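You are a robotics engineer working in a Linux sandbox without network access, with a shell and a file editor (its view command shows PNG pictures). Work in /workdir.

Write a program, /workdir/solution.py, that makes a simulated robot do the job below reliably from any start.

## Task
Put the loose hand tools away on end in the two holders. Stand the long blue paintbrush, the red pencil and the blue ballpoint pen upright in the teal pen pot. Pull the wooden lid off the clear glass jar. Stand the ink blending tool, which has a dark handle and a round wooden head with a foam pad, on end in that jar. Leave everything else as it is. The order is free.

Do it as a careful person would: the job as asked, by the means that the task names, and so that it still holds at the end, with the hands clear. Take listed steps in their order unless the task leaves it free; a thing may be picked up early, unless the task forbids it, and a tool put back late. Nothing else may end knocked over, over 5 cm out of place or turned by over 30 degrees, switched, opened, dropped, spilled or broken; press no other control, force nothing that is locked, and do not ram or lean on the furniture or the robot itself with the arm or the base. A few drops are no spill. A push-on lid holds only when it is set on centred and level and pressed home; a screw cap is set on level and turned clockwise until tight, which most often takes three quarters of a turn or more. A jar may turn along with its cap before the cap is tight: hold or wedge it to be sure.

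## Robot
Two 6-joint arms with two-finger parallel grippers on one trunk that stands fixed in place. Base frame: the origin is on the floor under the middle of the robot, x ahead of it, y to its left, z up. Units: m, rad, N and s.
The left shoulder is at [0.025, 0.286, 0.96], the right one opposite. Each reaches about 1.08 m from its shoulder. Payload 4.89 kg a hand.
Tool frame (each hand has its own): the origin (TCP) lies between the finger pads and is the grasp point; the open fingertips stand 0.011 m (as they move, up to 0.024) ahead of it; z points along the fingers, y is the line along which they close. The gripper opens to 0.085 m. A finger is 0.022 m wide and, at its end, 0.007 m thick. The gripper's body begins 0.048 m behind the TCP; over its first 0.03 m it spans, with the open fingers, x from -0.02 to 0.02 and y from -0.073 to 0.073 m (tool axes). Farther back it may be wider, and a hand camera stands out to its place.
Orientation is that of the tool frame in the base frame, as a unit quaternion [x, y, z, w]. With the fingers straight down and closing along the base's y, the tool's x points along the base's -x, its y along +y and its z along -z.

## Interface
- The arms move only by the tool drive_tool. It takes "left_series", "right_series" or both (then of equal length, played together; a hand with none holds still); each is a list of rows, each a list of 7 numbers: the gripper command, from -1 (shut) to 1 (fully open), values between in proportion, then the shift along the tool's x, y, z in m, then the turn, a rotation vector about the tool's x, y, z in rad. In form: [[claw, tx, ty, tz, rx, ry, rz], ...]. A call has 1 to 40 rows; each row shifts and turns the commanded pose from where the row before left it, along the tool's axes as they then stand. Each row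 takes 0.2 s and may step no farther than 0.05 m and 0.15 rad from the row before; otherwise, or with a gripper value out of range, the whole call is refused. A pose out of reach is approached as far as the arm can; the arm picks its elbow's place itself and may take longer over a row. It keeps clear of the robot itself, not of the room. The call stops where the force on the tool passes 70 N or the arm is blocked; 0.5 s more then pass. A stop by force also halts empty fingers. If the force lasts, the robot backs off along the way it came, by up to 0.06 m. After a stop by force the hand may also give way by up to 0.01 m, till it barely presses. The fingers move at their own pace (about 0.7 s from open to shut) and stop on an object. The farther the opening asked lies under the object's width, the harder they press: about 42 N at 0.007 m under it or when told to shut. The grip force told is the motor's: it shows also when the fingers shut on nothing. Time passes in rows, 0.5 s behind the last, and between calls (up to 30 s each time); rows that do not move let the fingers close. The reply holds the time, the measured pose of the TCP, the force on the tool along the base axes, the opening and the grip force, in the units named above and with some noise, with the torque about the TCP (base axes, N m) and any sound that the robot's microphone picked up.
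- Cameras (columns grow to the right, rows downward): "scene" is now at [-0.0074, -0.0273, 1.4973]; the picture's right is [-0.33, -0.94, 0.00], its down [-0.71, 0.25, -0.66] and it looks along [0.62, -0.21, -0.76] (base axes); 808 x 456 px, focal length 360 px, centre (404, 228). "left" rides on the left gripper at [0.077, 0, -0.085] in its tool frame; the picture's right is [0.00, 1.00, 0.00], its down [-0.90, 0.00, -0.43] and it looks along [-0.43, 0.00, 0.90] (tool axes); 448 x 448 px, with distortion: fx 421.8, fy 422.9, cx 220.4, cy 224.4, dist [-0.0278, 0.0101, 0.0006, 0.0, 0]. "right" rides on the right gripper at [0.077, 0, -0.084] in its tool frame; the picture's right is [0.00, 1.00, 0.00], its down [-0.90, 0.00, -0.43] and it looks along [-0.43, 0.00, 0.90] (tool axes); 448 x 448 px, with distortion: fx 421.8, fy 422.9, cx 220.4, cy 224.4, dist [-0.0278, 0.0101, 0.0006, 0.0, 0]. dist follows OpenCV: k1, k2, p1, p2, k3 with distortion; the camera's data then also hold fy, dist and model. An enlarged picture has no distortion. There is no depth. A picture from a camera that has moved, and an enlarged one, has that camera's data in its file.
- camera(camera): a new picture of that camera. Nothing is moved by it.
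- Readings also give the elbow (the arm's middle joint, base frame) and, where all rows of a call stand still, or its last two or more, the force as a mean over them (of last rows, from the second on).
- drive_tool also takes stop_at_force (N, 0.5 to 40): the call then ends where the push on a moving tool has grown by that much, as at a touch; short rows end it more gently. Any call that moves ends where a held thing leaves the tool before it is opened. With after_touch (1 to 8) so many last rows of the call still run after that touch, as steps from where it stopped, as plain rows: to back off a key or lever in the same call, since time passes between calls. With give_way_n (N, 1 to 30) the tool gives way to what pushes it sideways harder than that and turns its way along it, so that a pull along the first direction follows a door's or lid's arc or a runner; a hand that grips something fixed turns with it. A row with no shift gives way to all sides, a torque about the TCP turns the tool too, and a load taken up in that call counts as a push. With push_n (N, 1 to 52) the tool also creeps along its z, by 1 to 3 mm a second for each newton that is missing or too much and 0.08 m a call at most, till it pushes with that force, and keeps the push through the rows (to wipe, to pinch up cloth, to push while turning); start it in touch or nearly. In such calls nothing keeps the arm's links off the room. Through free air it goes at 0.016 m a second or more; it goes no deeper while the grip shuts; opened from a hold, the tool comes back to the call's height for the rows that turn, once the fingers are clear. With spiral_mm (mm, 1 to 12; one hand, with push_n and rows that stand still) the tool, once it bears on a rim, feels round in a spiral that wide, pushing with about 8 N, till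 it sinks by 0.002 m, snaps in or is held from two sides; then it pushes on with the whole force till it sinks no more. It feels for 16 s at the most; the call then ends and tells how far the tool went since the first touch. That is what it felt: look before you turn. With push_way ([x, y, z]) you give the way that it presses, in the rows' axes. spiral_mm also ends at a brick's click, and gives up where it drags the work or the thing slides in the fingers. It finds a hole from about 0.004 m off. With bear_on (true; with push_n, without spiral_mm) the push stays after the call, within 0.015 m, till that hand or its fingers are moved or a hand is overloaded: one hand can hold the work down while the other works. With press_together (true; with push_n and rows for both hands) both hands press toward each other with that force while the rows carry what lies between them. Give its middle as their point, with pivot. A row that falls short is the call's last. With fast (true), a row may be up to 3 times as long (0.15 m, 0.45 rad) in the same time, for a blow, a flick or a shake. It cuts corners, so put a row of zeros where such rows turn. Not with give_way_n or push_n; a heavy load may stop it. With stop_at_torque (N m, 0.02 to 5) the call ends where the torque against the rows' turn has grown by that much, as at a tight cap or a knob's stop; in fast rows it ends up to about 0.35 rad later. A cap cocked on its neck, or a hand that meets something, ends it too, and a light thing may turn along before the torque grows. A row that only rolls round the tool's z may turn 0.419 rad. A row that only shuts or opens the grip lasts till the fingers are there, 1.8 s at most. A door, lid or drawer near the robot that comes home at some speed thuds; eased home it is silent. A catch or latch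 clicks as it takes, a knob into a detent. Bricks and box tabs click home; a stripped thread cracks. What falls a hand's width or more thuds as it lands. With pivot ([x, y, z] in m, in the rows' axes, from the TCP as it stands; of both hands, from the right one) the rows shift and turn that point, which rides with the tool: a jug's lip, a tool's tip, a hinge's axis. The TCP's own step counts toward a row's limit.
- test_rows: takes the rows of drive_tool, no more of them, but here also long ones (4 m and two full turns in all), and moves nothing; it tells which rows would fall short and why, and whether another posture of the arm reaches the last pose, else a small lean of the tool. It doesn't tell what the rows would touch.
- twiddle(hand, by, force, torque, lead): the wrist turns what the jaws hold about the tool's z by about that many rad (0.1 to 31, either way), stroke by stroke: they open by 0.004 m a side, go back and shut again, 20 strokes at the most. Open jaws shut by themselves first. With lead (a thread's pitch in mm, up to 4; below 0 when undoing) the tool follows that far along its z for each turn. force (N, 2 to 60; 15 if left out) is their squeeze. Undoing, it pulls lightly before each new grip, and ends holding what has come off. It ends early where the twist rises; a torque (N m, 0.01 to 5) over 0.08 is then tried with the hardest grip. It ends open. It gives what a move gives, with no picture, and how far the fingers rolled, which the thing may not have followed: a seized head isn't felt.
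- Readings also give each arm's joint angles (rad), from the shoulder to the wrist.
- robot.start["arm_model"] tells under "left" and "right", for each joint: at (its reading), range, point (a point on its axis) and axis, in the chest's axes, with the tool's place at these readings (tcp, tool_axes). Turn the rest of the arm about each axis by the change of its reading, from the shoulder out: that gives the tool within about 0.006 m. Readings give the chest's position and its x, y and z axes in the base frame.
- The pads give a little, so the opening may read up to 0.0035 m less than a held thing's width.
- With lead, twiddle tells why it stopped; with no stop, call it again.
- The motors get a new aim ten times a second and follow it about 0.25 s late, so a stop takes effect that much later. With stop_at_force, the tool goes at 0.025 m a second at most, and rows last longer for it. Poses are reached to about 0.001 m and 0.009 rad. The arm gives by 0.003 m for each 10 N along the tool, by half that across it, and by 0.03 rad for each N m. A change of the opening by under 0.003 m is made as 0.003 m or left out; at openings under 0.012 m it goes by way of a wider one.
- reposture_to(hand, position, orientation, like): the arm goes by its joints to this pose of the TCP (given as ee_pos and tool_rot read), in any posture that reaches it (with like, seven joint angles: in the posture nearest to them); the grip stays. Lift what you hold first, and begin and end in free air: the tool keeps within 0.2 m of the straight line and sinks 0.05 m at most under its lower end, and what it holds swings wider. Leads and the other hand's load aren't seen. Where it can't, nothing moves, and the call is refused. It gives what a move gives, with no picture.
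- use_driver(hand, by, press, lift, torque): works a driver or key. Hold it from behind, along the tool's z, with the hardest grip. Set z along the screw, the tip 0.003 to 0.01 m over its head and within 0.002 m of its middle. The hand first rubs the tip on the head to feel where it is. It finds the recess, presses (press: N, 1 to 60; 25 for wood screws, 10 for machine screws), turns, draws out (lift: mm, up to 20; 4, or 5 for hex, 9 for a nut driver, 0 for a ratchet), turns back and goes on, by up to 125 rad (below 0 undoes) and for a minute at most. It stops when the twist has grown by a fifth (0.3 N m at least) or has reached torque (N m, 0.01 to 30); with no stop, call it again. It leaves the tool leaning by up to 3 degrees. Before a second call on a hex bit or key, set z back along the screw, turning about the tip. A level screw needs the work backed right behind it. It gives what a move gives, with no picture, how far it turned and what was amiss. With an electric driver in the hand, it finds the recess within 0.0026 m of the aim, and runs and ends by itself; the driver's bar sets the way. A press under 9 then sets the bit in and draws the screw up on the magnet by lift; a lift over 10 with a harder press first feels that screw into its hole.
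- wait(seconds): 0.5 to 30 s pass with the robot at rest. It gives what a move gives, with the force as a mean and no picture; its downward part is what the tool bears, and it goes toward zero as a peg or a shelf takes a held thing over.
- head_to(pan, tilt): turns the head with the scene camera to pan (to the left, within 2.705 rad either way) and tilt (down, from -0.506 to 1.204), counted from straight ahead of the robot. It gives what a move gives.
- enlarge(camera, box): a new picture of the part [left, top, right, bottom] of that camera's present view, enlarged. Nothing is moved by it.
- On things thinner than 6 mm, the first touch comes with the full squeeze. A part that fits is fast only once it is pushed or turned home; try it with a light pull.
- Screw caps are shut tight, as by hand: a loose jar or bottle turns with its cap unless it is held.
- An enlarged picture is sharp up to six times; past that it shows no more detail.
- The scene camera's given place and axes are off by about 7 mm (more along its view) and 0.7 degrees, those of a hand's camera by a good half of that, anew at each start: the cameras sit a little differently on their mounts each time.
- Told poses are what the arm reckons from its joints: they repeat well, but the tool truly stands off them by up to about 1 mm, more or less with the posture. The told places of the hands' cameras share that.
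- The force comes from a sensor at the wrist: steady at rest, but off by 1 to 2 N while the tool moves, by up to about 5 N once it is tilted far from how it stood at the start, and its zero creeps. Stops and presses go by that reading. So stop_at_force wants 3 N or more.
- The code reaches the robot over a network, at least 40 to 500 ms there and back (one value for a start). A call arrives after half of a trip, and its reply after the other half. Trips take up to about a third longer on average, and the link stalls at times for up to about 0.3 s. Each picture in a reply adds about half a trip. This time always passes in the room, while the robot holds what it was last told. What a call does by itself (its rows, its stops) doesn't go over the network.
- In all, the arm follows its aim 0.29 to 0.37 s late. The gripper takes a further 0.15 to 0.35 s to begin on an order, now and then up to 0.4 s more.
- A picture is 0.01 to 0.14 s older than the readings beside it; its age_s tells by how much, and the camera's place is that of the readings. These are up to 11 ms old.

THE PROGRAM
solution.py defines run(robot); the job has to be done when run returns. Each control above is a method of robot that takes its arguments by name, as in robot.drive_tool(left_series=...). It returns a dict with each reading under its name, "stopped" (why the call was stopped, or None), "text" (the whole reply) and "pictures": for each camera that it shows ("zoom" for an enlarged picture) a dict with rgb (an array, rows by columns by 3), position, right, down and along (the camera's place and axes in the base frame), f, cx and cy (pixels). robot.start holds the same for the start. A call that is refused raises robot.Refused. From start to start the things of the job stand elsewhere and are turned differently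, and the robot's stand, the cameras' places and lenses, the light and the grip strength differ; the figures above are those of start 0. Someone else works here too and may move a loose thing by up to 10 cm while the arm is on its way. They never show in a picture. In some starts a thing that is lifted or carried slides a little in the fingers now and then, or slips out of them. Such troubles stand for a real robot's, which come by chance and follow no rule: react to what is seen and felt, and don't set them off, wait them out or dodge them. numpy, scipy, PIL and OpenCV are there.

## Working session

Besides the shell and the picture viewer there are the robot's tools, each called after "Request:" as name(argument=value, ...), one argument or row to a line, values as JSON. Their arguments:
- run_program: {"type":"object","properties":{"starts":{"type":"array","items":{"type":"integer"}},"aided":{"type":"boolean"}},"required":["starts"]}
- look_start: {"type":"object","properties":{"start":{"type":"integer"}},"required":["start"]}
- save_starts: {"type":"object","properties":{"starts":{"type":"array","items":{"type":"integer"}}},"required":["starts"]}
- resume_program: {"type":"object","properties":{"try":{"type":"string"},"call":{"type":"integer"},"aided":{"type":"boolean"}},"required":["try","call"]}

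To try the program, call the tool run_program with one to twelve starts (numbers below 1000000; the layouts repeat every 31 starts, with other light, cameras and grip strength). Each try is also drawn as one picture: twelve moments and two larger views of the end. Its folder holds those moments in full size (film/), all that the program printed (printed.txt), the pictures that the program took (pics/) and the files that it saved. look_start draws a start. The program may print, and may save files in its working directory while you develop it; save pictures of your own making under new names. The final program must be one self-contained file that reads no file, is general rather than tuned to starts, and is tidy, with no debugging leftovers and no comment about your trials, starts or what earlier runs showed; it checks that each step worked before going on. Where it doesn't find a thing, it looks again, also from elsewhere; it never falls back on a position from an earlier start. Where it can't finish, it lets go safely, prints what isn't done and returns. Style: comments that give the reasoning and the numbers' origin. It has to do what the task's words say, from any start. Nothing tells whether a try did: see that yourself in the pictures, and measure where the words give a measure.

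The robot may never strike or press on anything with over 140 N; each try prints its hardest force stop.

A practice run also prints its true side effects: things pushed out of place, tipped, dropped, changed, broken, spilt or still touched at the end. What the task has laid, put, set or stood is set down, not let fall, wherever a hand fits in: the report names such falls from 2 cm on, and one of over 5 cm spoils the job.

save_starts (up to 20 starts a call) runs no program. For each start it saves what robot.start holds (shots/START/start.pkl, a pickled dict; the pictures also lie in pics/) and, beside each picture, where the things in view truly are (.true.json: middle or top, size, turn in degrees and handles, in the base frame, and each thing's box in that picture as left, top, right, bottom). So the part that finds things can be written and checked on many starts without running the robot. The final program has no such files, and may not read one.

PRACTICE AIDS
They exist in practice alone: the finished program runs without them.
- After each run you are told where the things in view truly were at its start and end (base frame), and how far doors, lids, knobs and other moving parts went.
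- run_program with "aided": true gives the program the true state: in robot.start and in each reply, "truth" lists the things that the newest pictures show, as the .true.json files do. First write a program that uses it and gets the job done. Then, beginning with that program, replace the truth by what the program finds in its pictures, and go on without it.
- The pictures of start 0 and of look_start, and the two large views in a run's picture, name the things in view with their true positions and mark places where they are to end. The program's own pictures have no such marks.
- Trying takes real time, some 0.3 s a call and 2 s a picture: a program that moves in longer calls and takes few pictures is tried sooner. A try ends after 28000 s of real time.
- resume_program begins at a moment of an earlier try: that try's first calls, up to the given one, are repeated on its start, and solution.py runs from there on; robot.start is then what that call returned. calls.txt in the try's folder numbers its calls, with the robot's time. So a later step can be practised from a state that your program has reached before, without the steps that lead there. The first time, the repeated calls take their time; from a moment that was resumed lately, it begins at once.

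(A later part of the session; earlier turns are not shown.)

View /workdir/view/a.png

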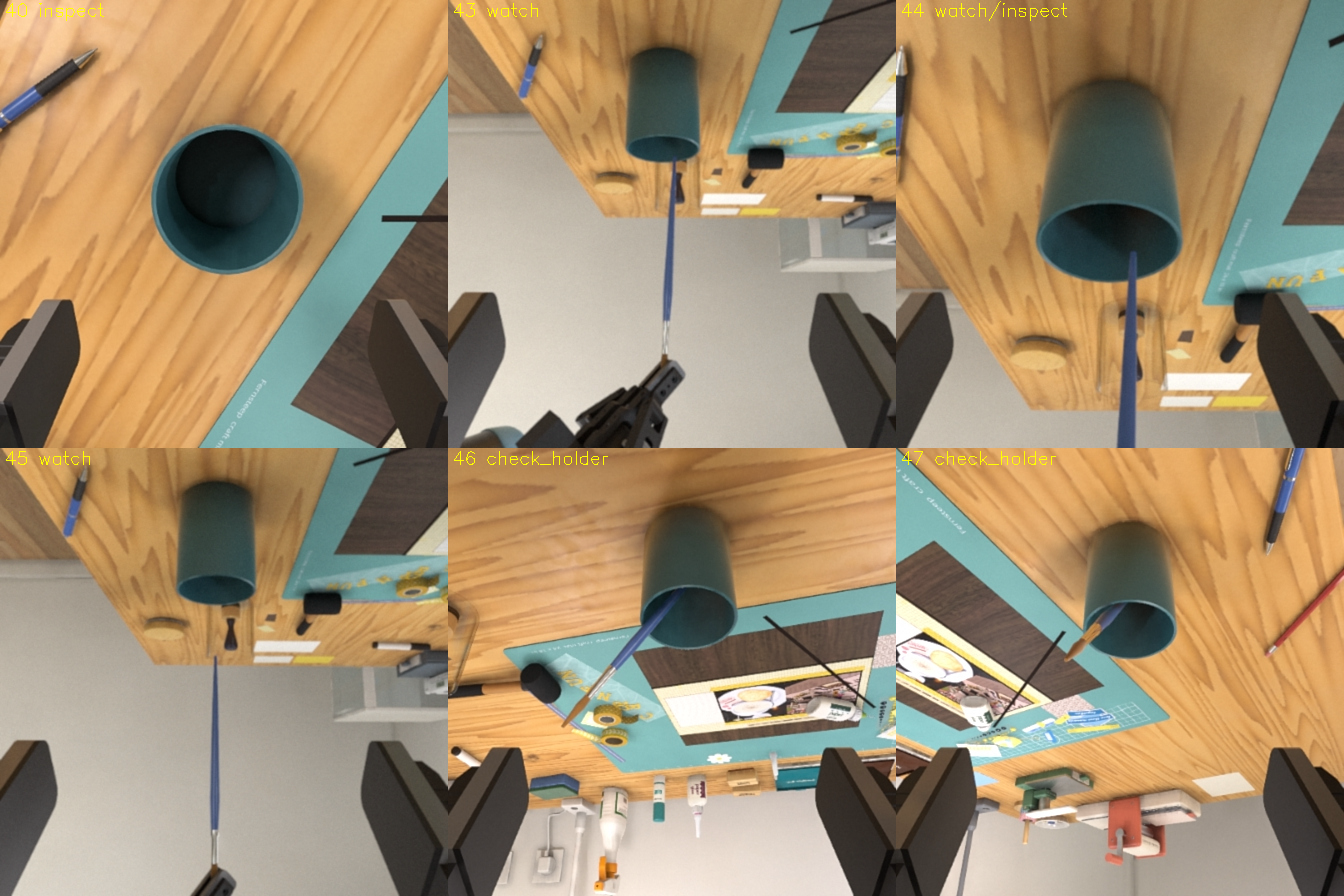

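```bash
cd /workdir; cat src/30_motion.py
```

```text
# ---------------------------------------------------------------------------------------------
# The room as the planner knows it, and the moves through it.
# ---------------------------------------------------------------------------------------------

CLUTTER = 0.05          # the mallet, the tallest thing near the bare strip, is 0.04 m high


def box_gap(beside, above):
    """The signed distance to a solid, from those to its side and to its top."""
    return np.hypot(np.maximum(beside, 0), np.maximum(above, 0)) + np.minimum(np.maximum(beside, above), 0)


class Room:
    """The table and what stands or lies on it."""

    def __init__(self):
        # The things of the job are on a bare strip between the table's front edge and the craft
        # things behind. Until the survey has measured both, all ahead counts as cluttered table.
        self.edge = self.back = 0.45
        self.cans = {}              # a Can for "pot", "jar" and, once it is off, "lid"
        self.tools = {}             # a Tool and its Line by name

    def inside(self, holder):
        """The names of the tools that stand in a holder."""
        if holder not in self.cans:
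            return []
        return [name for name, (tool, line) in self.tools.items() if tool.holder == holder
                and stands(line) and flat_distance(line.foot, self.cans[holder].centre) < CAN_RADIUS]

    def put_can(self, name, centre, closed=False):
        """Enter a can's place. What stands in it has moved with it."""
        for inside in self.inside(name):
            tool, line = self.tools[inside]
            self.tools[inside] = tool, Line(line.foot + on_table(centre) - self.cans[name].centre, line.axis)
        bore = -1 if closed or name == "lid" else BORE
        self.cans[name] = Can(on_table(centre), HEIGHT["closed jar" if closed else name], bore)

    def jar_is_open(self):
        return "jar" in self.cans and self.cans["jar"].bore > 0

    def ground_gap(self, centres):
        x, z = centres[..., 0], centres[..., 2] - TABLE
        return np.minimum(box_gap(self.edge - x, z), box_gap(self.back - x, z - CLUTTER))

    def things_gap(self, centres, ignore=()):
        gap = np.full(centres.shape[:-1], 1.0)
        for name, can in self.cans.items():
            if name not in ignore:
                out = flat_distance(centres, can.centre)
                beside = np.maximum(out - CAN_RADIUS, can.bore - out)
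                gap = np.minimum(gap, box_gap(beside, centres[..., 2] - TABLE - can.height))
        for name, (tool, line) in self.tools.items():
            if name not in ignore:
                ends = tool.point(line, [tool.girth / 2, tool.length - tool.girth / 2])
                gap = np.minimum(gap, segment_distance(centres, *ends) - tool.girth)
        return gap

    def free_radius(self, points, ignore=()):
        """How far these points of the table are from the borders of the strip and all that is on it."""
        points = on_table(points) + 0.005 * UP
        gap = np.minimum(points[..., 0] - self.edge, self.back - points[..., 0])
        for name, can in self.cans.items():
            if name not in ignore:
                gap = np.minimum(gap, flat_distance(points, can.centre) - CAN_RADIUS)
        return np.minimum(gap, self.things_gap(points, ignore))

    def region(self, near, reach):
        """The corners of the part within reach of a point where the job's things can be.

        That is the strip, as far to each side as the arms work, and the 0.1 m behind it that
        someone may have moved them to.
        """
        low, high = (self.edge - 0.01, -0.76), (self.back + 0.1, 0.5)
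        near = np.clip(near[:2], low, high)
        return np.maximum(near - reach, low), np.minimum(near + reach, high)

    def spots(self, step):
        """A grid of points on the strip, as far to each side as the arms work in comfort."""
        return table_grid((self.edge + 0.05, -0.72), (self.back - 0.04, 0.46), step).reshape(-1, 3)


class Rig:
    """Both arms: their readings, what they hold, and planned moves."""

    ROW_SHIFT, ROW_TURN, MOST_ROWS = 0.045, 0.135, 40     # a tenth under drive_tool's limits
    MARGIN = 0.025                                        # kept to the room on free moves

    def __init__(self, robot, room):
        self.robot, self.room = robot, room
        self.reading = robot.start
        chest = np.array(robot.start["chest position"])
        self.arms = {hand: Arm(robot.start["arm_model"][hand], chest) for hand in HANDS}
        self.asked = {hand: self.width(hand) for hand in HANDS}       # the opening asked for
        self.load = {hand: np.zeros((0, 4)) for hand in HANDS}        # held thing, as spheres
        self.random = np.random.default_rng(0)

    def pose(self, hand):
        pose = np.eye(4)
        pose[:3, :3] = Rotation.from_quat(self.reading[hand + "_tool_rot"]).as_matrix()
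        pose[:3, 3] = self.reading[hand + "_ee_pos"]
        return pose

    def joints(self, hand):
        return np.array(self.reading[hand + "_joint angles"])[[0, 1, 3, 4, 5, 6]]

    def width(self, hand):
        return min(self.reading[hand + "_grip_width"], FULL_OPENING)

    def force(self, hand):
        return np.array(self.reading[hand + "_wrist_force"])

    def body(self, hand, loaded=True):
        """The spheres of an arm as it stands, with or without what it holds."""
        on_tool = np.vstack([gripper_spheres(self.width(hand))] + loaded * [self.load[hand]])
        return self.arms[hand].spheres(self.joints(hand), on_tool)

    def clearance(self, hand, q, opening=None, load=None, ignore=(), low=False, other=True):
        """The least gap between the arm at these joint angles and anything else.

        `low` is for poses in which the fingers and the load are meant to be at the table.
        """
        load = self.load[hand] if load is None else load
        gripper = gripper_spheres(self.width(hand) if opening is None else opening)
        centres, radii = self.arms[hand].spheres(q, np.vstack([load, gripper]))
        first = len(load) + FINGER_SPHERES if low else 0
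        gap = np.min(self.room.things_gap(centres, ignore) - radii, -1)
        gap = np.minimum(gap, (self.room.ground_gap(centres) - radii)[..., first:].min(-1))
        # The head lies within 0.2 m of the base's z, and the shoulders' beam reaches 0.17 m ahead.
        # Only the upper arm comes nearer. The hand has no business under the table top either.
        beam = box_gap(centres[..., 0] - 0.17, centres[..., 2] - 1.0)
        trunk = np.minimum(np.linalg.norm(centres[..., :2], axis=-1) - 0.2, beam) - radii
        on_tool = len(load) + len(gripper)
        gap = np.minimum(gap, np.minimum(trunk[..., :on_tool].min(-1), trunk[..., -WRIST_SPHERES:].min(-1)))
        gap = np.minimum(gap, centres[..., :on_tool, 2].min(-1) - TABLE + 0.02)
        if other:
            gap = np.minimum(gap, spheres_gap(centres, radii, *self.body(OTHER[hand])))
        return gap

    def assess(self, hand, poses, **how):
        """Joint angles and clearance for poses; the clearance is -1 where out of reach."""
        q, reachable = self.arms[hand].inverse(poses)
        gap = np.full(reachable.shape, -1.0)
        if reachable.any():
            gap[reachable] = self.clearance(hand, q[reachable], **how)
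        return q, gap

    def series(self, hand, rows):
        """Rows of shift and turn as the robot takes them, at the opening asked for."""
        claw = float(np.clip(2 * self.asked[hand] / FULL_OPENING - 1, -1, 1))
        return {hand + "_series": [[claw] + [float(value) for value in row] for row in rows]}

    def drive(self, hand, rows, **options):
        """Play rows of shift and turn. Returns why they were stopped, if they were."""
        for first in range(0, len(rows), self.MOST_ROWS):
            series = self.series(hand, rows[first:first + self.MOST_ROWS])
            self.reading = self.robot.drive_tool(**series, **options)
            if self.reading["stopped"]:
                return self.reading["stopped"]
        return None

    def follow(self, hand, path, pace=1.0, **options):
        """Go along a path of poses that starts where the hand is, easing in and out."""
        steps = np.linalg.norm(rows_along(path).reshape(-1, 2, 3), axis=-1) / [self.ROW_SHIFT, self.ROW_TURN]
        along = np.concatenate([[0], np.cumsum(steps.max(-1) / pace + 1e-9)])
        weights = [0.3, 0.7] + [1.0] * max(int(np.ceil(along[-1] - 2)), 0) + [0.7, 0.3]
        marks = np.minimum(np.cumsum([0] + weights) / sum(weights), 1) * along[-1]
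        poses = np.tile(np.eye(4), (len(marks), 1, 1))
        poses[:, :3, 3] = np.stack([np.interp(marks, along, column) for column in path[:, :3, 3].T], -1)
        poses[:, :3, :3] = Slerp(along, Rotation.from_matrix(path[:, :3, :3]))(marks).as_matrix()
        return self.drive(hand, rows_along(poses), **options)

    def line(self, hand, goal, pace=1.0, **options):
        return self.follow(hand, straight(self.pose(hand), goal), pace, **options)

    def glide(self, hand, goal, pace=0.3):
        """Go straight to a pose where nothing should be in the way."""
        stopped = self.line(hand, goal, pace)
        if stopped:
            raise Trouble(f"the {hand} arm was stopped: {stopped}")

    def feel(self, hand, goal, last):
        """Go straight toward a pose, creeping over the last stretch. Tells if a touch stopped it.

        The force reading is 2 N off in motion, so 5 N is the least that is surely a touch. A
        stop comes 0.35 s late, which at this creep is 0.002 m.
        """
        way = goal[:3, 3] - self.pose(hand)[:3, 3]
        near = shifted(goal, -last * unit(way))
        if np.linalg.norm(way) > last + 0.003 and self.line(hand, near, 0.12, stop_at_force=7):
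            return True
        return bool(self.line(hand, goal, 0.025, stop_at_force=5))

    def grip(self, hand, opening):
        """Drive the fingers toward an opening and return the width that they stop at."""
        self.asked[hand] = opening
        self.drive(hand, np.zeros((2, 6)))
        return self.width(hand)

    def ways(self, hand, start, goal, ignore):
        """Paths of poses between two sets of joint angles that keep clear, the simplest first."""
        arm = self.arms[hand]
        ends = arm.forward(np.array([start, goal]))
        at_ends = self.clearance(hand, np.array([start, goal]), ignore=ignore)

        def through(*corners):
            return np.vstack([np.linspace(a, b, int(np.abs(b - a).max() / 0.025) + 2)[:-1]
                              for a, b in zip(corners, corners[1:])] + [corners[-1]])

        def clear(*corners, over_table=True):
            q = through(*corners)
            path = arm.forward(q)
            # A load stays over the table if it can, so that a slip does not lose it.
            if len(self.load[hand]) and over_table:
                ahead = to_base(path, self.load[hand][:, :3].mean(0))[:, 0]
                at_least = min(self.room.edge + 0.04, *to_base(ends, self.load[hand][:, :3].mean(0))[:, 0])
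                if ahead.min() < at_least - 0.005:
                    return False
            # Close to its ends a path may be as tight as they are.
            gone = np.linalg.norm(path[:, None, :3, 3] - ends[:, :3, 3], axis=-1)
            need = np.minimum(self.MARGIN, np.min(at_ends + 0.15 * gone, axis=1)) - 0.003
            return np.all(self.clearance(hand, q, ignore=ignore) >= need)

        def raised(q, by):
            pose = arm.forward(q)
            inward = unit((arm.base - pose[:3, 3]) * [1, 1, 0])
            vias, reachable = arm.inverse(shifted(pose, by * UP + np.outer([0, 0.05, 0.12], inward)))
            return list(vias[reachable][:1])

        simple = [[]]
        for by in (0.05, 0.1, 0.16, 0.24):
            first, last = raised(start, by), raised(goal, by)
            simple += [raised((start + goal) / 2, by), first, last, first + last]
        yield from (arm.forward(through(start, *vias, goal)) for vias in simple if clear(start, *vias, goal))

        # Else a tree of clear ways grows from either end, toward chance postures, until they meet.
        trees = [[start]], [[goal]]
        for attempt in range(1500):
            own, other = trees[attempt % 2], trees[1 - attempt % 2]
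            target = start + self.random.random() * (goal - start)
            target += self.random.normal(0, 0.3 + attempt / 1500, 6)
            branch = min(own, key=lambda branch: np.linalg.norm(branch[-1] - target))
            node = branch[-1] + self.random.uniform(0.05, 0.6) * unit(target - branch[-1])
            node = np.clip(node, *arm.limits.T)
            check = functools.partial(clear, over_table=attempt < 700)
            if not check(branch[-1], node):
                continue
            own.append(branch + [node])
            meeting = min(other, key=lambda branch: np.linalg.norm(branch[-1] - node))
            if check(node, meeting[-1]):
                corners = (own[-1] + meeting[::-1])[::1 - 2 * (attempt % 2)]
                short = [0]
                while short[-1] < len(corners) - 1:         # cut the corners that can be cut
                    short.append(next(to for to in range(len(corners) - 1, 0, -1)
                                      if to == short[-1] + 1 or check(corners[short[-1]], corners[to])))
                yield arm.forward(through(*(corners[index] for index in short)))

    def travel(self, hand, goal, pace=1.0, ignore=()):
        """Go to a pose through free air, by the first way that the robot too finds no fault with."""
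        arm = self.arms[hand]
        start, (end, reachable) = arm.inverse(self.pose(hand))[0], arm.inverse(goal)
        for path in itertools.islice(self.ways(hand, start, end, ignore), 12 if reachable else 0):
            marks = np.unique(np.linspace(0, len(path) - 1, self.MOST_ROWS).round().astype(int))
            verdict = self.robot.test_rows(**self.series(hand, rows_along(path[marks])))
            if "would fall short" not in verdict["text"]:
                break
        else:
            raise Trouble(f"no clear way for the {hand} arm")
        stopped = self.follow(hand, path, pace)
        if stopped:
            raise Trouble(f"the {hand} arm was stopped: {stopped}")
        miss = np.linalg.norm(self.pose(hand)[:3, 3] - goal[:3, 3])
        if miss > 0.02:
            raise Trouble(f"the {hand} arm fell {miss:.2f} m short")

    def park(self, hand):
        """Go to the side, where the arm is out of the head's view and the other arm's way."""
        side = self.arms[hand].side
        goal = reaching(np.array([0.53, side * 0.49, 1.1]), np.pi + side * 0.4)
        if np.abs(self.pose(hand) - goal).max() > 0.04:
            self.travel(hand, goal)

    def park_both(self):
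        """The arm that is in the other's way goes first."""
        try:
            self.park("left")
        except Trouble:
            self.park("right")
            self.park("left")
        self.park("right")

    def draw_clear(self, hand):
        """Go a short straight way, up or back along the fingers, whichever keeps clearest."""
        start = self.pose(hand)
        goals = [shifted(backed(start, back), up * UP)
                 for back, up in ((0, 0.07), (0.08, 0), (0.06, 0.04), (0, 0))]
        gaps = [np.minimum(self.assess(hand, straight(start, goal))[1], 0.03) for goal in goals]
        self.line(hand, goals[np.argmax([gap.min() + gap.mean() for gap in gaps])], 0.2)


def spheres_gap(centres, radii, other_centres, other_radii):
    """The least gap between two sets of spheres, or between those of two stacks of sets."""
    squared = (dot(centres, centres)[..., None] + dot(other_centres, other_centres)[..., None, :]
               - 2 * centres @ np.swapaxes(other_centres, -1, -2))
    return np.min(np.sqrt(np.maximum(squared, 0)) - radii[:, None] - other_radii, axis=(-1, -2))
```

```bash
cd /workdir; cat src/00_head.py src/25_things.py; cat dev/sim.py
```

```text
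"""Put the brush, pencil and pen in the pen pot, open the jar and stand the ink tool in it."""
import contextlib
import functools
import itertools
from collections import Counter, defaultdict, namedtuple

import cv2
import numpy as np
from scipy import ndimage, sparse, spatial
from scipy.sparse.csgraph import dijkstra
from scipy.spatial.transform import Rotation, Slerp

UP = np.array([0.0, 0.0, 1.0])
HANDS = ("left", "right")
OTHER = {"left": "right", "right": "left"}


class Trouble(Exception):
    """A step did not work; the job takes stock and tries again."""


# ---------------------------------------------------------------------------------------------
# The things of the job. Their sizes were measured in close pictures; no place is assumed.
# ---------------------------------------------------------------------------------------------

TABLE = 0.76            # height of the table top
CAN_RADIUS = 0.04       # of pot, jar and lid alike
BORE = 0.0365           # inner radius of pot and jar
FLOOR = 0.004           # height of their floors
HEIGHT = {"pot": 0.098, "jar": 0.094, "closed jar": 0.11, "lid": 0.026}
LID_RIM = 0.016         # the part of the lid that stands out of the jar; the rest is its plug

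BLUE, RED, DARK, GREY, TEAL, LID_WOOD, NAVY, IN_VIEW = range(8)     # the layers of a picture

# Where a tool is: the end that goes down in the holder, and the way from there to its top.
Line = namedtuple("Line", "foot axis")
# An upright cylinder on the table. A solid one has a bore below 0.
Can = namedtuple("Can", "centre height bore")


def table_grid(low, high, step):
    """Points of the table between two corners, as rows by columns."""
    x, y = np.meshgrid(np.arange(low[0], high[0], step), np.arange(low[1], high[1], step), indexing="ij")
    return np.stack([x, y, np.full(x.shape, TABLE)], -1)


def on_table(xy):
    xy = np.asarray(xy, float)[..., :2]
    return np.concatenate([xy, np.full(xy.shape[:-1] + (1,), TABLE)], -1)


def line_to_base(pose, line):
    return Line(to_base(pose, line.foot), to_base(pose, line.axis) - pose[..., :3, 3])


def line_to_local(pose, line):
    return Line(to_local(pose, line.foot), to_local(pose, line.axis + pose[..., :3, 3]))


def stands(line):
    return bool(np.all(line.axis[..., 2] > 0.7))


def part_of(lines, index):
    return Line(lines.foot[index], lines.axis[index])


class Tool:
    """A hand tool as a round body with bands of colour, given in mm from its foot.

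    outline: rows of distance and radius.
    bands: rows of start, end, layer and weight, the main colour first.
    pinches: where one hand may pick it off the table, the best place first.
    grip: where the other takes it over, far enough up to stand it in the holder.
    depth: how far behind the fingertips that point then is (the pads are 37 mm long).
    slants: the angles that it may then make with the fingers.
    slope: its angle as it lies. lean: its angle in the pot, at which its foot does not slide.
    """

    def __init__(self, name, holder, outline, bands, pinches, grip, depth=16, slants=(0.55, 0.85),
                 slope=0.0, lean=0.19):
        self.name, self.holder, self.slope, self.lean = name, holder, slope, lean
        self.outline = np.array(outline) / 1000
        self.bands = [(start / 1000, end / 1000, layer, weight) for start, end, layer, weight in bands]
        self.pinches, self.grip, self.depth = np.array(pinches) / 1000, grip / 1000, depth / 1000
        self.slants = sorted({sign * slant for slant in slants for sign in (-1, 1)})
        self.length, self.girth = self.outline.max(0)
        self.colour = bands[0][2]

    def radius(self, along):
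        return np.interp(along, *self.outline.T)

    def point(self, line, along):
        return line.foot + np.asarray(along)[..., None] * line.axis

    def middle(self, line):
        return self.point(line, self.length / 2)

    def points(self, line, count=12):
        """Points along its axis; for a stack of lines, along the last axis but one."""
        return line.foot[..., None, :] + np.linspace(0, self.length, count)[:, None] * line.axis[..., None, :]

    def spheres(self, line):
        return np.column_stack([self.points(line), self.radius(np.linspace(0, self.length, 12))])

    def lying(self, middle, yaw):
        """The line of the tool at rest on the table."""
        axis = np.cos(self.slope) * heading(yaw) - np.sin(self.slope) * UP
        foot = np.asarray(middle) - self.length / 2 * axis
        foot[..., 2] = TABLE + self.girth
        return Line(foot, axis)


# The ink tool stands on its foam. It is shorter than the jar, so only fingers that come from above
# can put it in, and a deeper grip would bring their knuckles onto the rim. It lies on its head and
# the bulb of its handle, hence the slope.
INK = Tool("ink blending tool", "jar", [(0, 16), (27, 16), (29, 8), (38, 5.5), (68, 11.7), (76, 8), (79, 4)],
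           [(42, 78, BLUE, 1)], pinches=(16, 68), grip=68, depth=12, slants=(0.0, 0.15), slope=0.07)
# The pen goes in tip down, the pencil point up, and the brush bristles up, so that they are not bent.
PEN = Tool("pen", "pot", [(0, 1), (18, 4.7), (134, 4.8), (142, 3)],
           [(53, 134, BLUE, 1), (18, 53, DARK, 1), (5, 18, GREY, 0.7)], pinches=(48, 28, 66, 130), grip=122)
PENCIL = Tool("pencil", "pot", [(0, 3.5), (157, 3.8), (172, 0.5)],
              [(23, 157, RED, 1), (9, 23, GREY, 1), (0, 9, RED, 1)], pinches=(65, 35, 12, 100, 145), grip=138)
BRUSH = Tool("paintbrush", "pot", [(0, 1.6), (140, 4.5), (165, 4), (170, 3), (210, 3), (225, 1)],
             [(0, 165, BLUE, 1), (165, 196, GREY, 1)], pinches=(85, 55, 30, 140, 185), grip=155, lean=0.105)

# The brush is top-heavy and the likeliest to slide. It goes in while it has the pot to itself.
TOOLS = (INK, BRUSH, PEN, PENCIL)


"""kinematic stand-in: whole job with true perception; reports troubles, least clearances, loaded times"""
exec(open('/workdir/dev/lib.py').read())
import json,pickle,types,io,traceback
class Fake:
    class Refused(Exception): pass
    def __init__(s,start): s.start=start; s.r=dict(start); s.t=0; s.bad=[]; s.loaded={}
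    def test_rows(s,**k): return {'text':'ok'}
    def drive_tool(s,left_series=None,right_series=None,**o):
        hand='left' if left_series else 'right'; rows=np.array(left_series or right_series); rig=s.rig
        assert len(rows)<=40 and np.linalg.norm(rows[:,1:4],axis=1).max()<=.05 and np.linalg.norm(rows[:,4:],axis=1).max()<=.15
        P=rig.pose(hand); path=[]
        for r in rows:
            M=np.eye(4); M[:3,:3]=Rotation.from_rotvec(r[4:]).as_matrix(); M[:3,3]=r[1:4]; P=P@M; path.append(P)
        q,ok=rig.arms[hand].inverse(np.array(path)); s.t+=.2*len(rows)+.8
        st='/'.join(f.name for f in traceback.extract_stack() if f.name in ('open_jar','lay_lid','return_jar','pick','take','grasp','insert','let_go','watch','check_holder','inspect','park','travel','take_jar'))
        if len(rig.load[hand]): k=s.job.held[hand][0].name[:4]+('P' if 'grasp' in st else '') if hand in s.job.held else 'lid'; s.loaded[k]=s.loaded.get(k,0)+.2*len(rows)*(np.abs(rows[:,1:]).max()>0)
        lim=rig.arms[hand].limits; over=np.maximum(lim[:,0]-q,q-lim[:,1]).max()
        if over>.03: s.bad.append('limit %.2f j%d %s'%(over,np.maximum(lim[:,0]-q,q-lim[:,1]).max(0).argmax(),st))
        w=(rows[0,0]+1)/2*.085; r=dict(s.r); 
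        if w>0: r[hand+'_grip_width']=w
        g=spheres_gap(*rig.arms[hand].spheres(q,gripper_spheres(rig.width(hand))),*rig.body(OTHER[hand],False)).min()
        if g<.003: s.bad.append('arms %.0f %s'%(g*1000,st))
        ig=[s.job.now]+['jar']*('jar' in st)+['lid']*('lay_lid' in st)
        g=rig.clearance(hand,q,load=EMPTY,ignore=ig,low=True,other=False).min()
        if g<-.001: s.bad.append('room %.0f %s %s'%(g*1000,s.job.now,st))
        r.update({hand+'_joint angles':np.insert(q[-1],2,0),hand+'_ee_pos':P[:3,3],hand+'_tool_rot':Rotation.from_matrix(P[:3,:3]).as_quat(),'stopped':None})
        s.r=r; return r
def truth(s):
    T={}
    for c in ('scene','left','right'):
        for t in json.load(open(f'/workdir/shots/{s}/pics/000_{c}.true.json'))['things']: T[t['name']]=t
    return T
def main(seed):
    s=seed%31; T=truth(s); rnd=np.random.default_rng(seed)
    robot=Fake(pickle.load(open(f'/workdir/shots/{s}/start.pkl','rb'))); job=Job(robot); room,rig,eyes=job.room,job.rig,job.eyes; robot.rig=rig; robot.job=job; job.now=''
    room.edge=T['ink blending tool']['centre'][0]-0.165+rnd.normal(0,.004); room.back=room.edge+0.28
    room.put_can('pot',np.array(T['teal pen pot']['centre'])); room.put_can('jar',np.array(T['glass storage jar']['centre']),True)
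    for n,tool in TN.items(): room.tools[tool.name]=(tool,true_line(T[n]))
    moved=''
    if seed>=31:      # someone has moved a thing
        for _ in range(300):
            n=rnd.choice(list(room.tools)+list(room.cans)); d=rnd.uniform(.04,.1)*heading(rnd.uniform(0,7))
            if n in room.cans:
                c=room.cans[n].centre+d
                if room.free_radius(c,[n])>.05: room.put_can(n,c,n=='jar'); moved=n; break
            else:
                tool,l=room.tools[n]; l=tool.lying(tool.middle(l)+d,azimuth_of(l.axis)+rnd.normal(0,.3))
                if room.free_radius(tool.points(l),[n]).min()>.02: room.tools[n]=tool,l; moved=n; break
    eyes.head_shift=np.zeros(3); eyes.survey=lambda:None; pic0=types.SimpleNamespace(erase=lambda *a:0)
    eyes.snap=lambda h:types.SimpleNamespace(position=to_base(rig.pose(h),CAMERA_PLACE),erase=lambda *a:0); eyes.zoom=lambda p:(robot.bad.append('head view'),pic0)[1]
    def fit_can(pics,kind,near,reach):
        if kind=='closed jar' and reach==.015: return None
        return room.cans[kind.split()[-1]].centre
    eyes.fit_can=fit_can; eyes.spot_tools=lambda *a:{n:l for n,(t,l) in room.tools.items()}
    G=globals(); G['find_again']=lambda p,t,l:(l,1); G['find_held']=lambda p,t,pose,e:(e,1)
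    def upright(p,tool,c,e):
        if tool is INK or flat_distance(e.foot,c)>.028: return e,1
        a=heading(azimuth_of(e.axis)+rnd.normal(0,.2)); f=c+FLOOR*UP-.032*a
        return (Line(f,unit(.066*a+.094*UP)),1) if rnd.random()<.07 else (e,1)
    G['find_upright']=upright
    rig.feel=lambda h,goal,last:bool(rig.line(h,goal,.2)) if last else False
    job.set_down=lambda h,pose,w:rig.line(h,pose,.2)
    def eg(h,w,what): robot.r[h+'_grip_width']=w; rig.reading=robot.r
    job.expect_grip=eg
    lg=job.release
    def release(hand,o):
        if hand in job.held and OTHER[hand] not in job.held and job.held[hand][0].name not in room.tools:
            t,l=job.held[hand]; l=line_to_base(rig.pose(hand),l); room.tools[t.name]=t,(l if stands(l) else t.lying(t.middle(l),azimuth_of(l.axis))); robot.bad.append('laid '+t.name)
        lg(hand,o)
    job.release=release
    pa=job.put_away
    def put_away(tool): job.now=tool.name; pa(tool)
    job.put_away=put_away
    t0=time.process_time(); out=io.StringIO()
    with contextlib.redirect_stdout(out):
        try: job.work()
        except Exception: print(traceback.format_exc()[-600:])
    txt=out.getvalue().replace('The job is done.\n','').replace('Could not ','').strip().replace('\n',' || ')
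    return '%3d %-6s t%.0f cpu%.0f %s %s %s'%(seed,moved[:6],robot.t,time.process_time()-t0,' '.join('%s%.0f'%x for x in robot.loaded.items()),robot.bad or '',txt[:600])
if __name__=='__main__':
    import multiprocessing as mp
    a=sys.argv[1:]; seeds=range(int(a[1]),int(a[2])) if a[0]=='r' else [int(x) for x in a]
    with mp.Pool(2) as p:
        for o in p.imap(main,seeds): print(o,flush=True)
```

```bash
cd /workdir; grep -n "travel(" src/*.py; cat src/60_eyes.py; cat dev/ed.py
```

```text
src/30_motion.py:257:    def travel(self, hand, goal, pace=1.0, ignore=()):
src/30_motion.py:280:            self.travel(hand, goal)
src/60_eyes.py:188:        self.rig.travel(hand, pose)
src/70_job.py:65:        self.rig.travel(hand, backed(grip, 0.085))
src/70_job.py:106:        rig.travel(side, backed(side_grip, SIDE_RUN))
src/70_job.py:132:        rig.travel(hand, shifted(rest, 0.06 * UP), 0.5)
src/70_job.py:167:        rig.travel(hand, shifted(pick_pose(tool, line, pinch), HOVER * UP))
src/70_job.py:187:        rig.travel(hand, backed(holding(line, hold, roll), TAKE_RUN))
src/70_job.py:227:            self.rig.travel(plan.pinch.hand, plan.offer, 0.6)
src/70_job.py:245:            rig.travel(hand, plan.above, 0.5)
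src/70_job.py:311:                        rig.travel(hand, shifted(pose, HOVER * UP), 0.5)
# ---------------------------------------------------------------------------------------------
# Looking. The head surveys the table; the hands' cameras measure what is about to be touched.
# ---------------------------------------------------------------------------------------------

# How each can is seen, and the least score that counts. The thresholds, here and for the tools,
# lie midway between the fits of the real things and the best fits anywhere else on the table.
# The pot's glossy wall mirrors the table up to about 0.07 m.
CAN_FITS = {
    "pot": (functools.partial(can_fit, layer=TEAL, bottom=0, top=HEIGHT["pot"], sure=0.07), 0.42),
    "closed jar": (functools.partial(lid_fit, top=HEIGHT["closed jar"]), 0.5),
    "lid": (functools.partial(lid_fit, top=HEIGHT["lid"]), 0.5),
    "jar": (glass_fit, 0.62)}
LEAST_TOOL_FIT = 0.55
LEAST_PART_FIT = 0.4        # for a tool that is partly hidden, by the fingers or by its holder

TABLE_MIDDLE, ANYWHERE = np.array([0.8, -0.12, TABLE]), 2.0
TOOL_NAMED = {tool.name: tool for tool in TOOLS}


def corners(centre, reach, height):
    return centre + np.array(list(itertools.product((-reach, reach), (-reach, reach), (0, height))))


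class Eyes:
    """Takes the pictures and keeps the room up to date."""

    def __init__(self, rig, planner):
        self.rig, self.planner, self.robot, self.room = rig, planner, rig.robot, rig.room
        self.mount = {}                 # the measured shift and turn of each hand's camera (tool axes)
        self.woods = defaultdict(list)  # the table's colour in each picture of each camera
        self.head = None                # the scene camera's geometry
        self.head_shift = None          # the measured error in its place
        self.lid_pulled = False         # until then, the jar is found by its lid

    def develop(self, camera, data, *corrections):
        """Each camera's first pictures are of the bare table, and most later ones show much of it."""
        self.woods[camera].append(wood_colour(data["rgb"]))
        return Picture(data, np.median(self.woods[camera], 0), *corrections)

    def snap(self, hand):
        shift, turn = self.mount.get(hand, np.zeros((2, 3))) @ self.rig.pose(hand)[:3, :3].T
        return self.develop(hand, self.robot.camera(camera=hand)["pictures"][hand], shift, turn)

    def zoom(self, points):
        """An enlarged picture from the head that shows these points."""
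        if self.head is None:
            self.rig.reading = self.robot.head_to(pan=-0.1, tilt=0.8)
            self.head = Camera(self.robot.camera(camera="scene")["pictures"]["scene"])
        pixels, size = self.head.project(points), self.head.size
        half = size / 2 * np.clip(np.max(np.ptp(pixels, axis=0) / size), 1 / 6, 1)
        middle = np.clip((pixels.min(0) + pixels.max(0)) / 2, half, size - half)
        box = [int(value) for value in (*(middle - half), *(middle + half))]
        data = self.robot.enlarge(camera="scene", box=box)["pictures"]["zoom"]
        return self.develop("scene", data, 0 if self.head_shift is None else self.head_shift)

    # ----- Reading pictures

    def fit_can(self, pictures, kind, near, reach):
        """The centre of a can within reach of a point, or None."""
        fit, least = CAN_FITS[kind]
        taken = [can.centre for name, can in self.room.cans.items() if name not in kind]

        def score(picture, centres):
            free = np.all([flat_distance(centres, other) > 0.06 for other in taken], 0)
            return fit(picture, centres) * free

        region = self.room.region(near, reach)
        centre, best = best_of(find_centre(picture, score, *region) for picture in pictures)
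        return centre if best >= least else None

    def spot_can(self, pictures, name, near, reach):
        """Like fit_can; for the jar it also notes whether the lid is on."""
        if name == "jar" and self.lid_pulled and "lid" not in self.room.cans:
            lid_on_jar = self.fit_can(pictures, "closed jar", self.room.cans["jar"].centre, 0.015)
            self.lid_pulled = lid_on_jar is None
        closed = name == "jar" and not self.lid_pulled
        centre = self.fit_can(pictures, "closed jar" if closed else name, near, reach)
        if centre is not None:
            self.room.put_can(name, centre, closed)
        return centre

    def spot_tools(self, pictures, near, reach):
        """The lines of the tools that are loose within reach of a point, by name.

        Three of them are blue. The surest fit goes first and claims its pixels.
        """
        def claim(tool, line):
            for picture in pictures:
                picture.erase(tool, line)

        def best_fit(tool):
            finders = [find_lying] + [find_standing] * (tool.holder == "jar")
            region = self.room.region(near, reach)
            return best_of(find(picture, tool, *region) for picture in pictures for find in finders)

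        for picture, can in itertools.product(pictures, self.room.cans.values()):
            picture.hide(silhouette(picture, can.centre, 0, can.height)[0])
        placed = self.room.inside("pot") + self.room.inside("jar")
        for name in placed:
            claim(*self.room.tools[name])
        fits, found = {tool: best_fit(tool) for tool in TOOLS if tool.name not in placed}, {}
        while fits:
            tool = max(fits, key=lambda tool: fits[tool][1])
            line, score = fits.pop(tool)
            if score < LEAST_TOOL_FIT:
                break
            found[tool.name] = line
            claim(tool, line)
            for other, (rival, _) in fits.items():
                if rival is not None and flat_distance(other.middle(rival), tool.middle(line)) < 0.15:
                    fits[other] = best_fit(other)
        return found

    def spot(self, picture, name, near, reach):
        """Find a thing within reach of a point and enter it in the room. Returns its middle, or None."""
        if name not in TOOL_NAMED:
            return None if self.spot_can([picture], name, near, reach) is None else self.middle(name)
        line = self.spot_tools([picture], near, reach).get(name)
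        if line is None:
            return None
        self.room.tools[name] = TOOL_NAMED[name], line
        return self.middle(name)

    def middle(self, name):
        if name in self.room.tools:
            tool, line = self.room.tools[name]
            return tool.middle(line)
        if name in self.room.cans:
            return self.room.cans[name].centre + 0.75 * self.room.cans[name].height * UP
        return None

    # ----- From the head

    def measure_strip(self, picture):
        """Find the table's front edge, and where the bare wood behind it ends."""
        grid = table_grid((0.45, -0.4), (1.1, 0.1), 0.002)
        # Against the top, the floor is 0.35 as light and the table's front face 0.7.
        first = int(np.argmax(np.median(picture.sample(picture.light[None], 0, grid), 1) > 0.85))
        self.room.edge = grid[first, 0, 0]
        covered = np.mean(picture.sample(picture.wood[None], 0, grid), 1) < 0.4
        covered[:first + 60] = False
        self.room.back = grid[np.argmax(covered) if covered.any() else -1, 0, 0] - 0.015

    def survey(self):
        """Look the whole table over. The arms have to be parked."""
        tiles = [self.zoom(corners(TABLE_MIDDLE + [0, side * 0.38, 0], 0.3, 0.0)) for side in (-1, 0, 1)]
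        self.measure_strip(tiles[1])
        for name in ("pot", "jar", "lid"):
            known = self.room.cans.get(name)
            if name == "lid" and not self.lid_pulled:
                continue
            # The head sees places up to 0.02 m off. Within that, a can stays where it was measured.
            if known is None or self.spot_can(tiles, name, known.centre, 0.03) is None:
                self.spot_can(tiles, name, TABLE_MIDDLE, ANYWHERE)
            elif flat_distance(self.room.cans[name].centre, known.centre) < 0.02:
                self.room.put_can(name, known.centre, name == "jar" and not self.lid_pulled)
        for name, line in self.spot_tools(tiles, TABLE_MIDDLE, ANYWHERE).items():
            self.room.tools[name] = TOOL_NAMED[name], line

    def align(self):
        """Calibrate both hands' cameras, and the head's against them by the place of the pot."""
        for hand in HANDS:
            if hand not in self.mount:
                self.calibrate(hand)
                self.rig.park(hand)
        before = self.room.cans.get("pot")
        self.inspect("pot")
        self.rig.park_both()
        centre = self.room.cans["pot"].centre
        after = self.fit_can([self.zoom(corners(centre, 0.2, 0.1))], "pot", centre, 0.06)
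        if after is None or before is None or flat_distance(after, before.centre) > 0.01:
            raise Trouble("the pot did not stay in its place")
        self.head_shift = centre - after
        self.room.cans = {"pot": self.room.cans["pot"]}

    # ----- From the hands

    def aim(self, hands, points, distances, slants, ignore=(), extra=None):
        """Bring one of these hands to where its camera shows the points. Returns which, or None."""
        options = [(*self.planner.viewpoint(hand, points, distances, slants, ignore, extra), hand)
                   for hand in hands]
        _, pose, hand = min(options, key=lambda option: option[0])
        if pose is None:
            return None
        if OTHER[hand] in hands:
            self.rig.park(OTHER[hand])
        self.rig.asked[hand] = FULL_OPENING
        self.rig.travel(hand, pose)
        return hand

    def calibrate(self, hand):
        """Measure how a hand's camera sits, from six looks all round a bare part of the table."""
        spots = self.room.spots(0.02)
        cans = [can.centre for can in self.room.cans.values()]
        apart = np.min([flat_distance(spots, centre) for centre in cans] + [np.full(len(spots), 0.2)], 0)
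        handy = np.array([self.room.edge + 0.14, 0.7 * self.rig.arms[hand].base[1]])
        spot = spots[np.argmax(2 * apart - flat_distance(spots, handy))]
        grid = table_grid((self.room.edge + 0.02, spot[1] - 0.22), (self.room.back, spot[1] + 0.22), 0.001)
        views = []
        for index, azimuth in enumerate(circle(6) + 0.5):
            if self.aim([hand], corners(spot, 0.05, 0.02), [(0.27, 0.4)[index % 2]], (SQUINT, 0.6),
                        extra=lambda sights: -3 * unit(sights[:, :2]) @ heading(azimuth)[:2]):
                picture = self.snap(hand)
                # The jar and its lid have the wood's colour too, but do not lie in its plane.
                rays = (picture.position - grid) / (picture.position[2] - TABLE)
                clear = [flat_distance(grid + height * rays, centre) > 0.075
                         for centre in cans for height in (0, 0.055, 0.11)]
                views.append((picture, self.rig.pose(hand)[:3, :3], np.all(clear, 0).astype(np.float32)))
        mount, agreement = find_mount(views, grid) if len(views) > 2 else (None, 0)
        if agreement < 0.3:
            raise Trouble(f"the {hand} camera's views of the table do not agree")
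        self.mount[hand] = mount

    def inspect(self, name, hands=HANDS):
        """Measure a thing from close by. If it is not where it was, search the table for it."""
        known, edge = self.middle(name), self.room.edge
        sweep = list(table_grid((edge + 0.12, -0.62), (edge + 0.5, 0.5), 0.26).reshape(-1, 3))
        sweep.sort(key=lambda point: flat_distance(point, TABLE_MIDDLE if known is None else known))
        for _ in range(16):
            if known is not None:
                tool, line = self.room.tools.get(name, (None, None))
                points = tool.points(line) if tool else corners(on_table(known), 0.03, HEIGHT["pot"])
                distance = 0.16 + 0.75 * tool.length if tool else 0.27
                # A standing tool shows its colours only from the side.
                slants = (0.8, 1.0) if tool and stands(line) else (SQUINT, 0.15, 0.6, 0.85)
                own = [name] + self.room.inside(name)
                hand = self.aim(hands, points, (distance, distance + 0.08), slants, own)
                near = known
            elif sweep:
                near = sweep.pop(0)
                hand = self.aim(hands, corners(near, 0.1, 0.02), (0.42, 0.5), (0.15, SQUINT, 0.6, 0.85))
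            else:
                break
            close = known is not None
            known = self.spot(self.snap(hand), name, near, 0.2) if hand else None
            if close and known is not None and flat_distance(known, near) < 0.04:
                return
        self.room.tools.pop(name, None)
        tool = TOOL_NAMED.get(name)
        holder = tool and self.room.cans.get(tool.holder)
        if not holder or holder.bore < 0:
            raise Trouble(f"the {name} was not found")
        # A tool that is nowhere on the table may have slipped from the hand into its holder.
        self.room.tools[name] = tool, Line(holder.centre + FLOOR * UP, UP)
        self.check_holder(tool.holder)

    def sides(self, hands, points, distances, ignore, extra=None):
        """Pictures of these points from the side: from the hands, each from a new direction, and the head."""
        used = []

        def cost(sights):
            repeats = sum(np.clip(1 - angle_between(sights, sight), 0, 1) for sight in used)
            return 3 * repeats + (extra(sights) if extra else 0)

        for _ in range(3):
            hand = self.aim(hands, points, distances, (0.9, 1.1, 1.3), ignore, cost)
            if hand:
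                picture = self.snap(hand)
                used.append(points.mean(0) - picture.position)
                yield picture
        yield self.zoom(np.vstack([points - 0.1, points + 0.1]))

    def watch(self, hand, tool, held):
        """Find the holder, and the tool that a hand holds over it. Returns its line in that hand's frame."""
        pose, holder = self.rig.pose(hand), self.room.cans[tool.holder]
        free = tool.grip - tool.depth - 0.005       # this much of it is out of the fingers
        points = np.vstack([tool.point(line_to_base(pose, held), np.linspace(0, free - 0.01, 8)),
                            corners(holder.centre, 0.025, holder.height)])
        inside = self.room.inside(tool.holder)
        # It swings between the pads, which shows only from the side that they close along.
        for picture in self.sides([OTHER[hand]], points, (0.42, 0.5), [tool.holder] + inside,
                                  lambda sights: 3 * (1 - np.abs(sights @ pose[:3, 1]))):
            centre = self.fit_can([picture], tool.holder, holder.centre, 0.12)
            if centre is None:
                continue
            for name in inside:
                picture.erase(*self.room.tools[name])
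            seen, score = find_held(picture, tool, pose, held)
            if score < LEAST_PART_FIT:
                continue
            # A side view tells the holder's place to about 0.008 m; one from above does better.
            if flat_distance(centre, holder.centre) > 0.008:
                self.room.put_can(tool.holder, centre)
                self.inspect(tool.holder, [OTHER[hand]])
            return seen
        raise Trouble(f"the {tool.name} and the {tool.holder} were not both seen")

    def check_holder(self, holder):
        """See that the tools entered as standing in a holder do, and strike out those that do not."""
        names = sorted(self.room.inside(holder), key=lambda name: -TOOL_NAMED[name].length)
        if not names:
            return
        centre, doubted = self.room.cans[holder].centre, set(names)
        points = np.vstack([corners(centre, 0.025, HEIGHT[holder])]
                           + [tool.points(line) for tool, line in map(self.room.tools.get, names)])
        views = self.sides(HANDS, points, (0.34, 0.42), [holder] + names)
        # One view would leave the depth open. The longest tool shows most, and claims its pixels first.
        while doubted and (pictures := list(itertools.islice(views, 2))):
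            for tool, expected in map(self.room.tools.get, names):
                line, score = find_upright(pictures, tool, centre, expected)
                if score >= LEAST_PART_FIT:
                    self.room.tools[tool.name] = tool, line
                    doubted.discard(tool.name)
                    for picture in pictures:
                        picture.erase(tool, line)
        for name in doubted:
            del self.room.tools[name]
        if doubted:
            raise Trouble(f"not seen in the {holder}: {', '.join(doubted)}")
def sub(f,a,b):
    f='/workdir/src/'+f; s=open(f).read(); assert s.count(a)==1,(f,a,s.count(a)); open(f,'w').write(s.replace(a,b))
def between(f,a,b,new):
    """replace from marker a up to (not including) marker b"""
    f='/workdir/src/'+f; s=open(f).read(); assert s.count(a)==1,(f,a,s.count(a)); i=s.index(a); j=s.index(b,i+1) if b else len(s); open(f,'w').write(s[:i]+new+s[j:])
```

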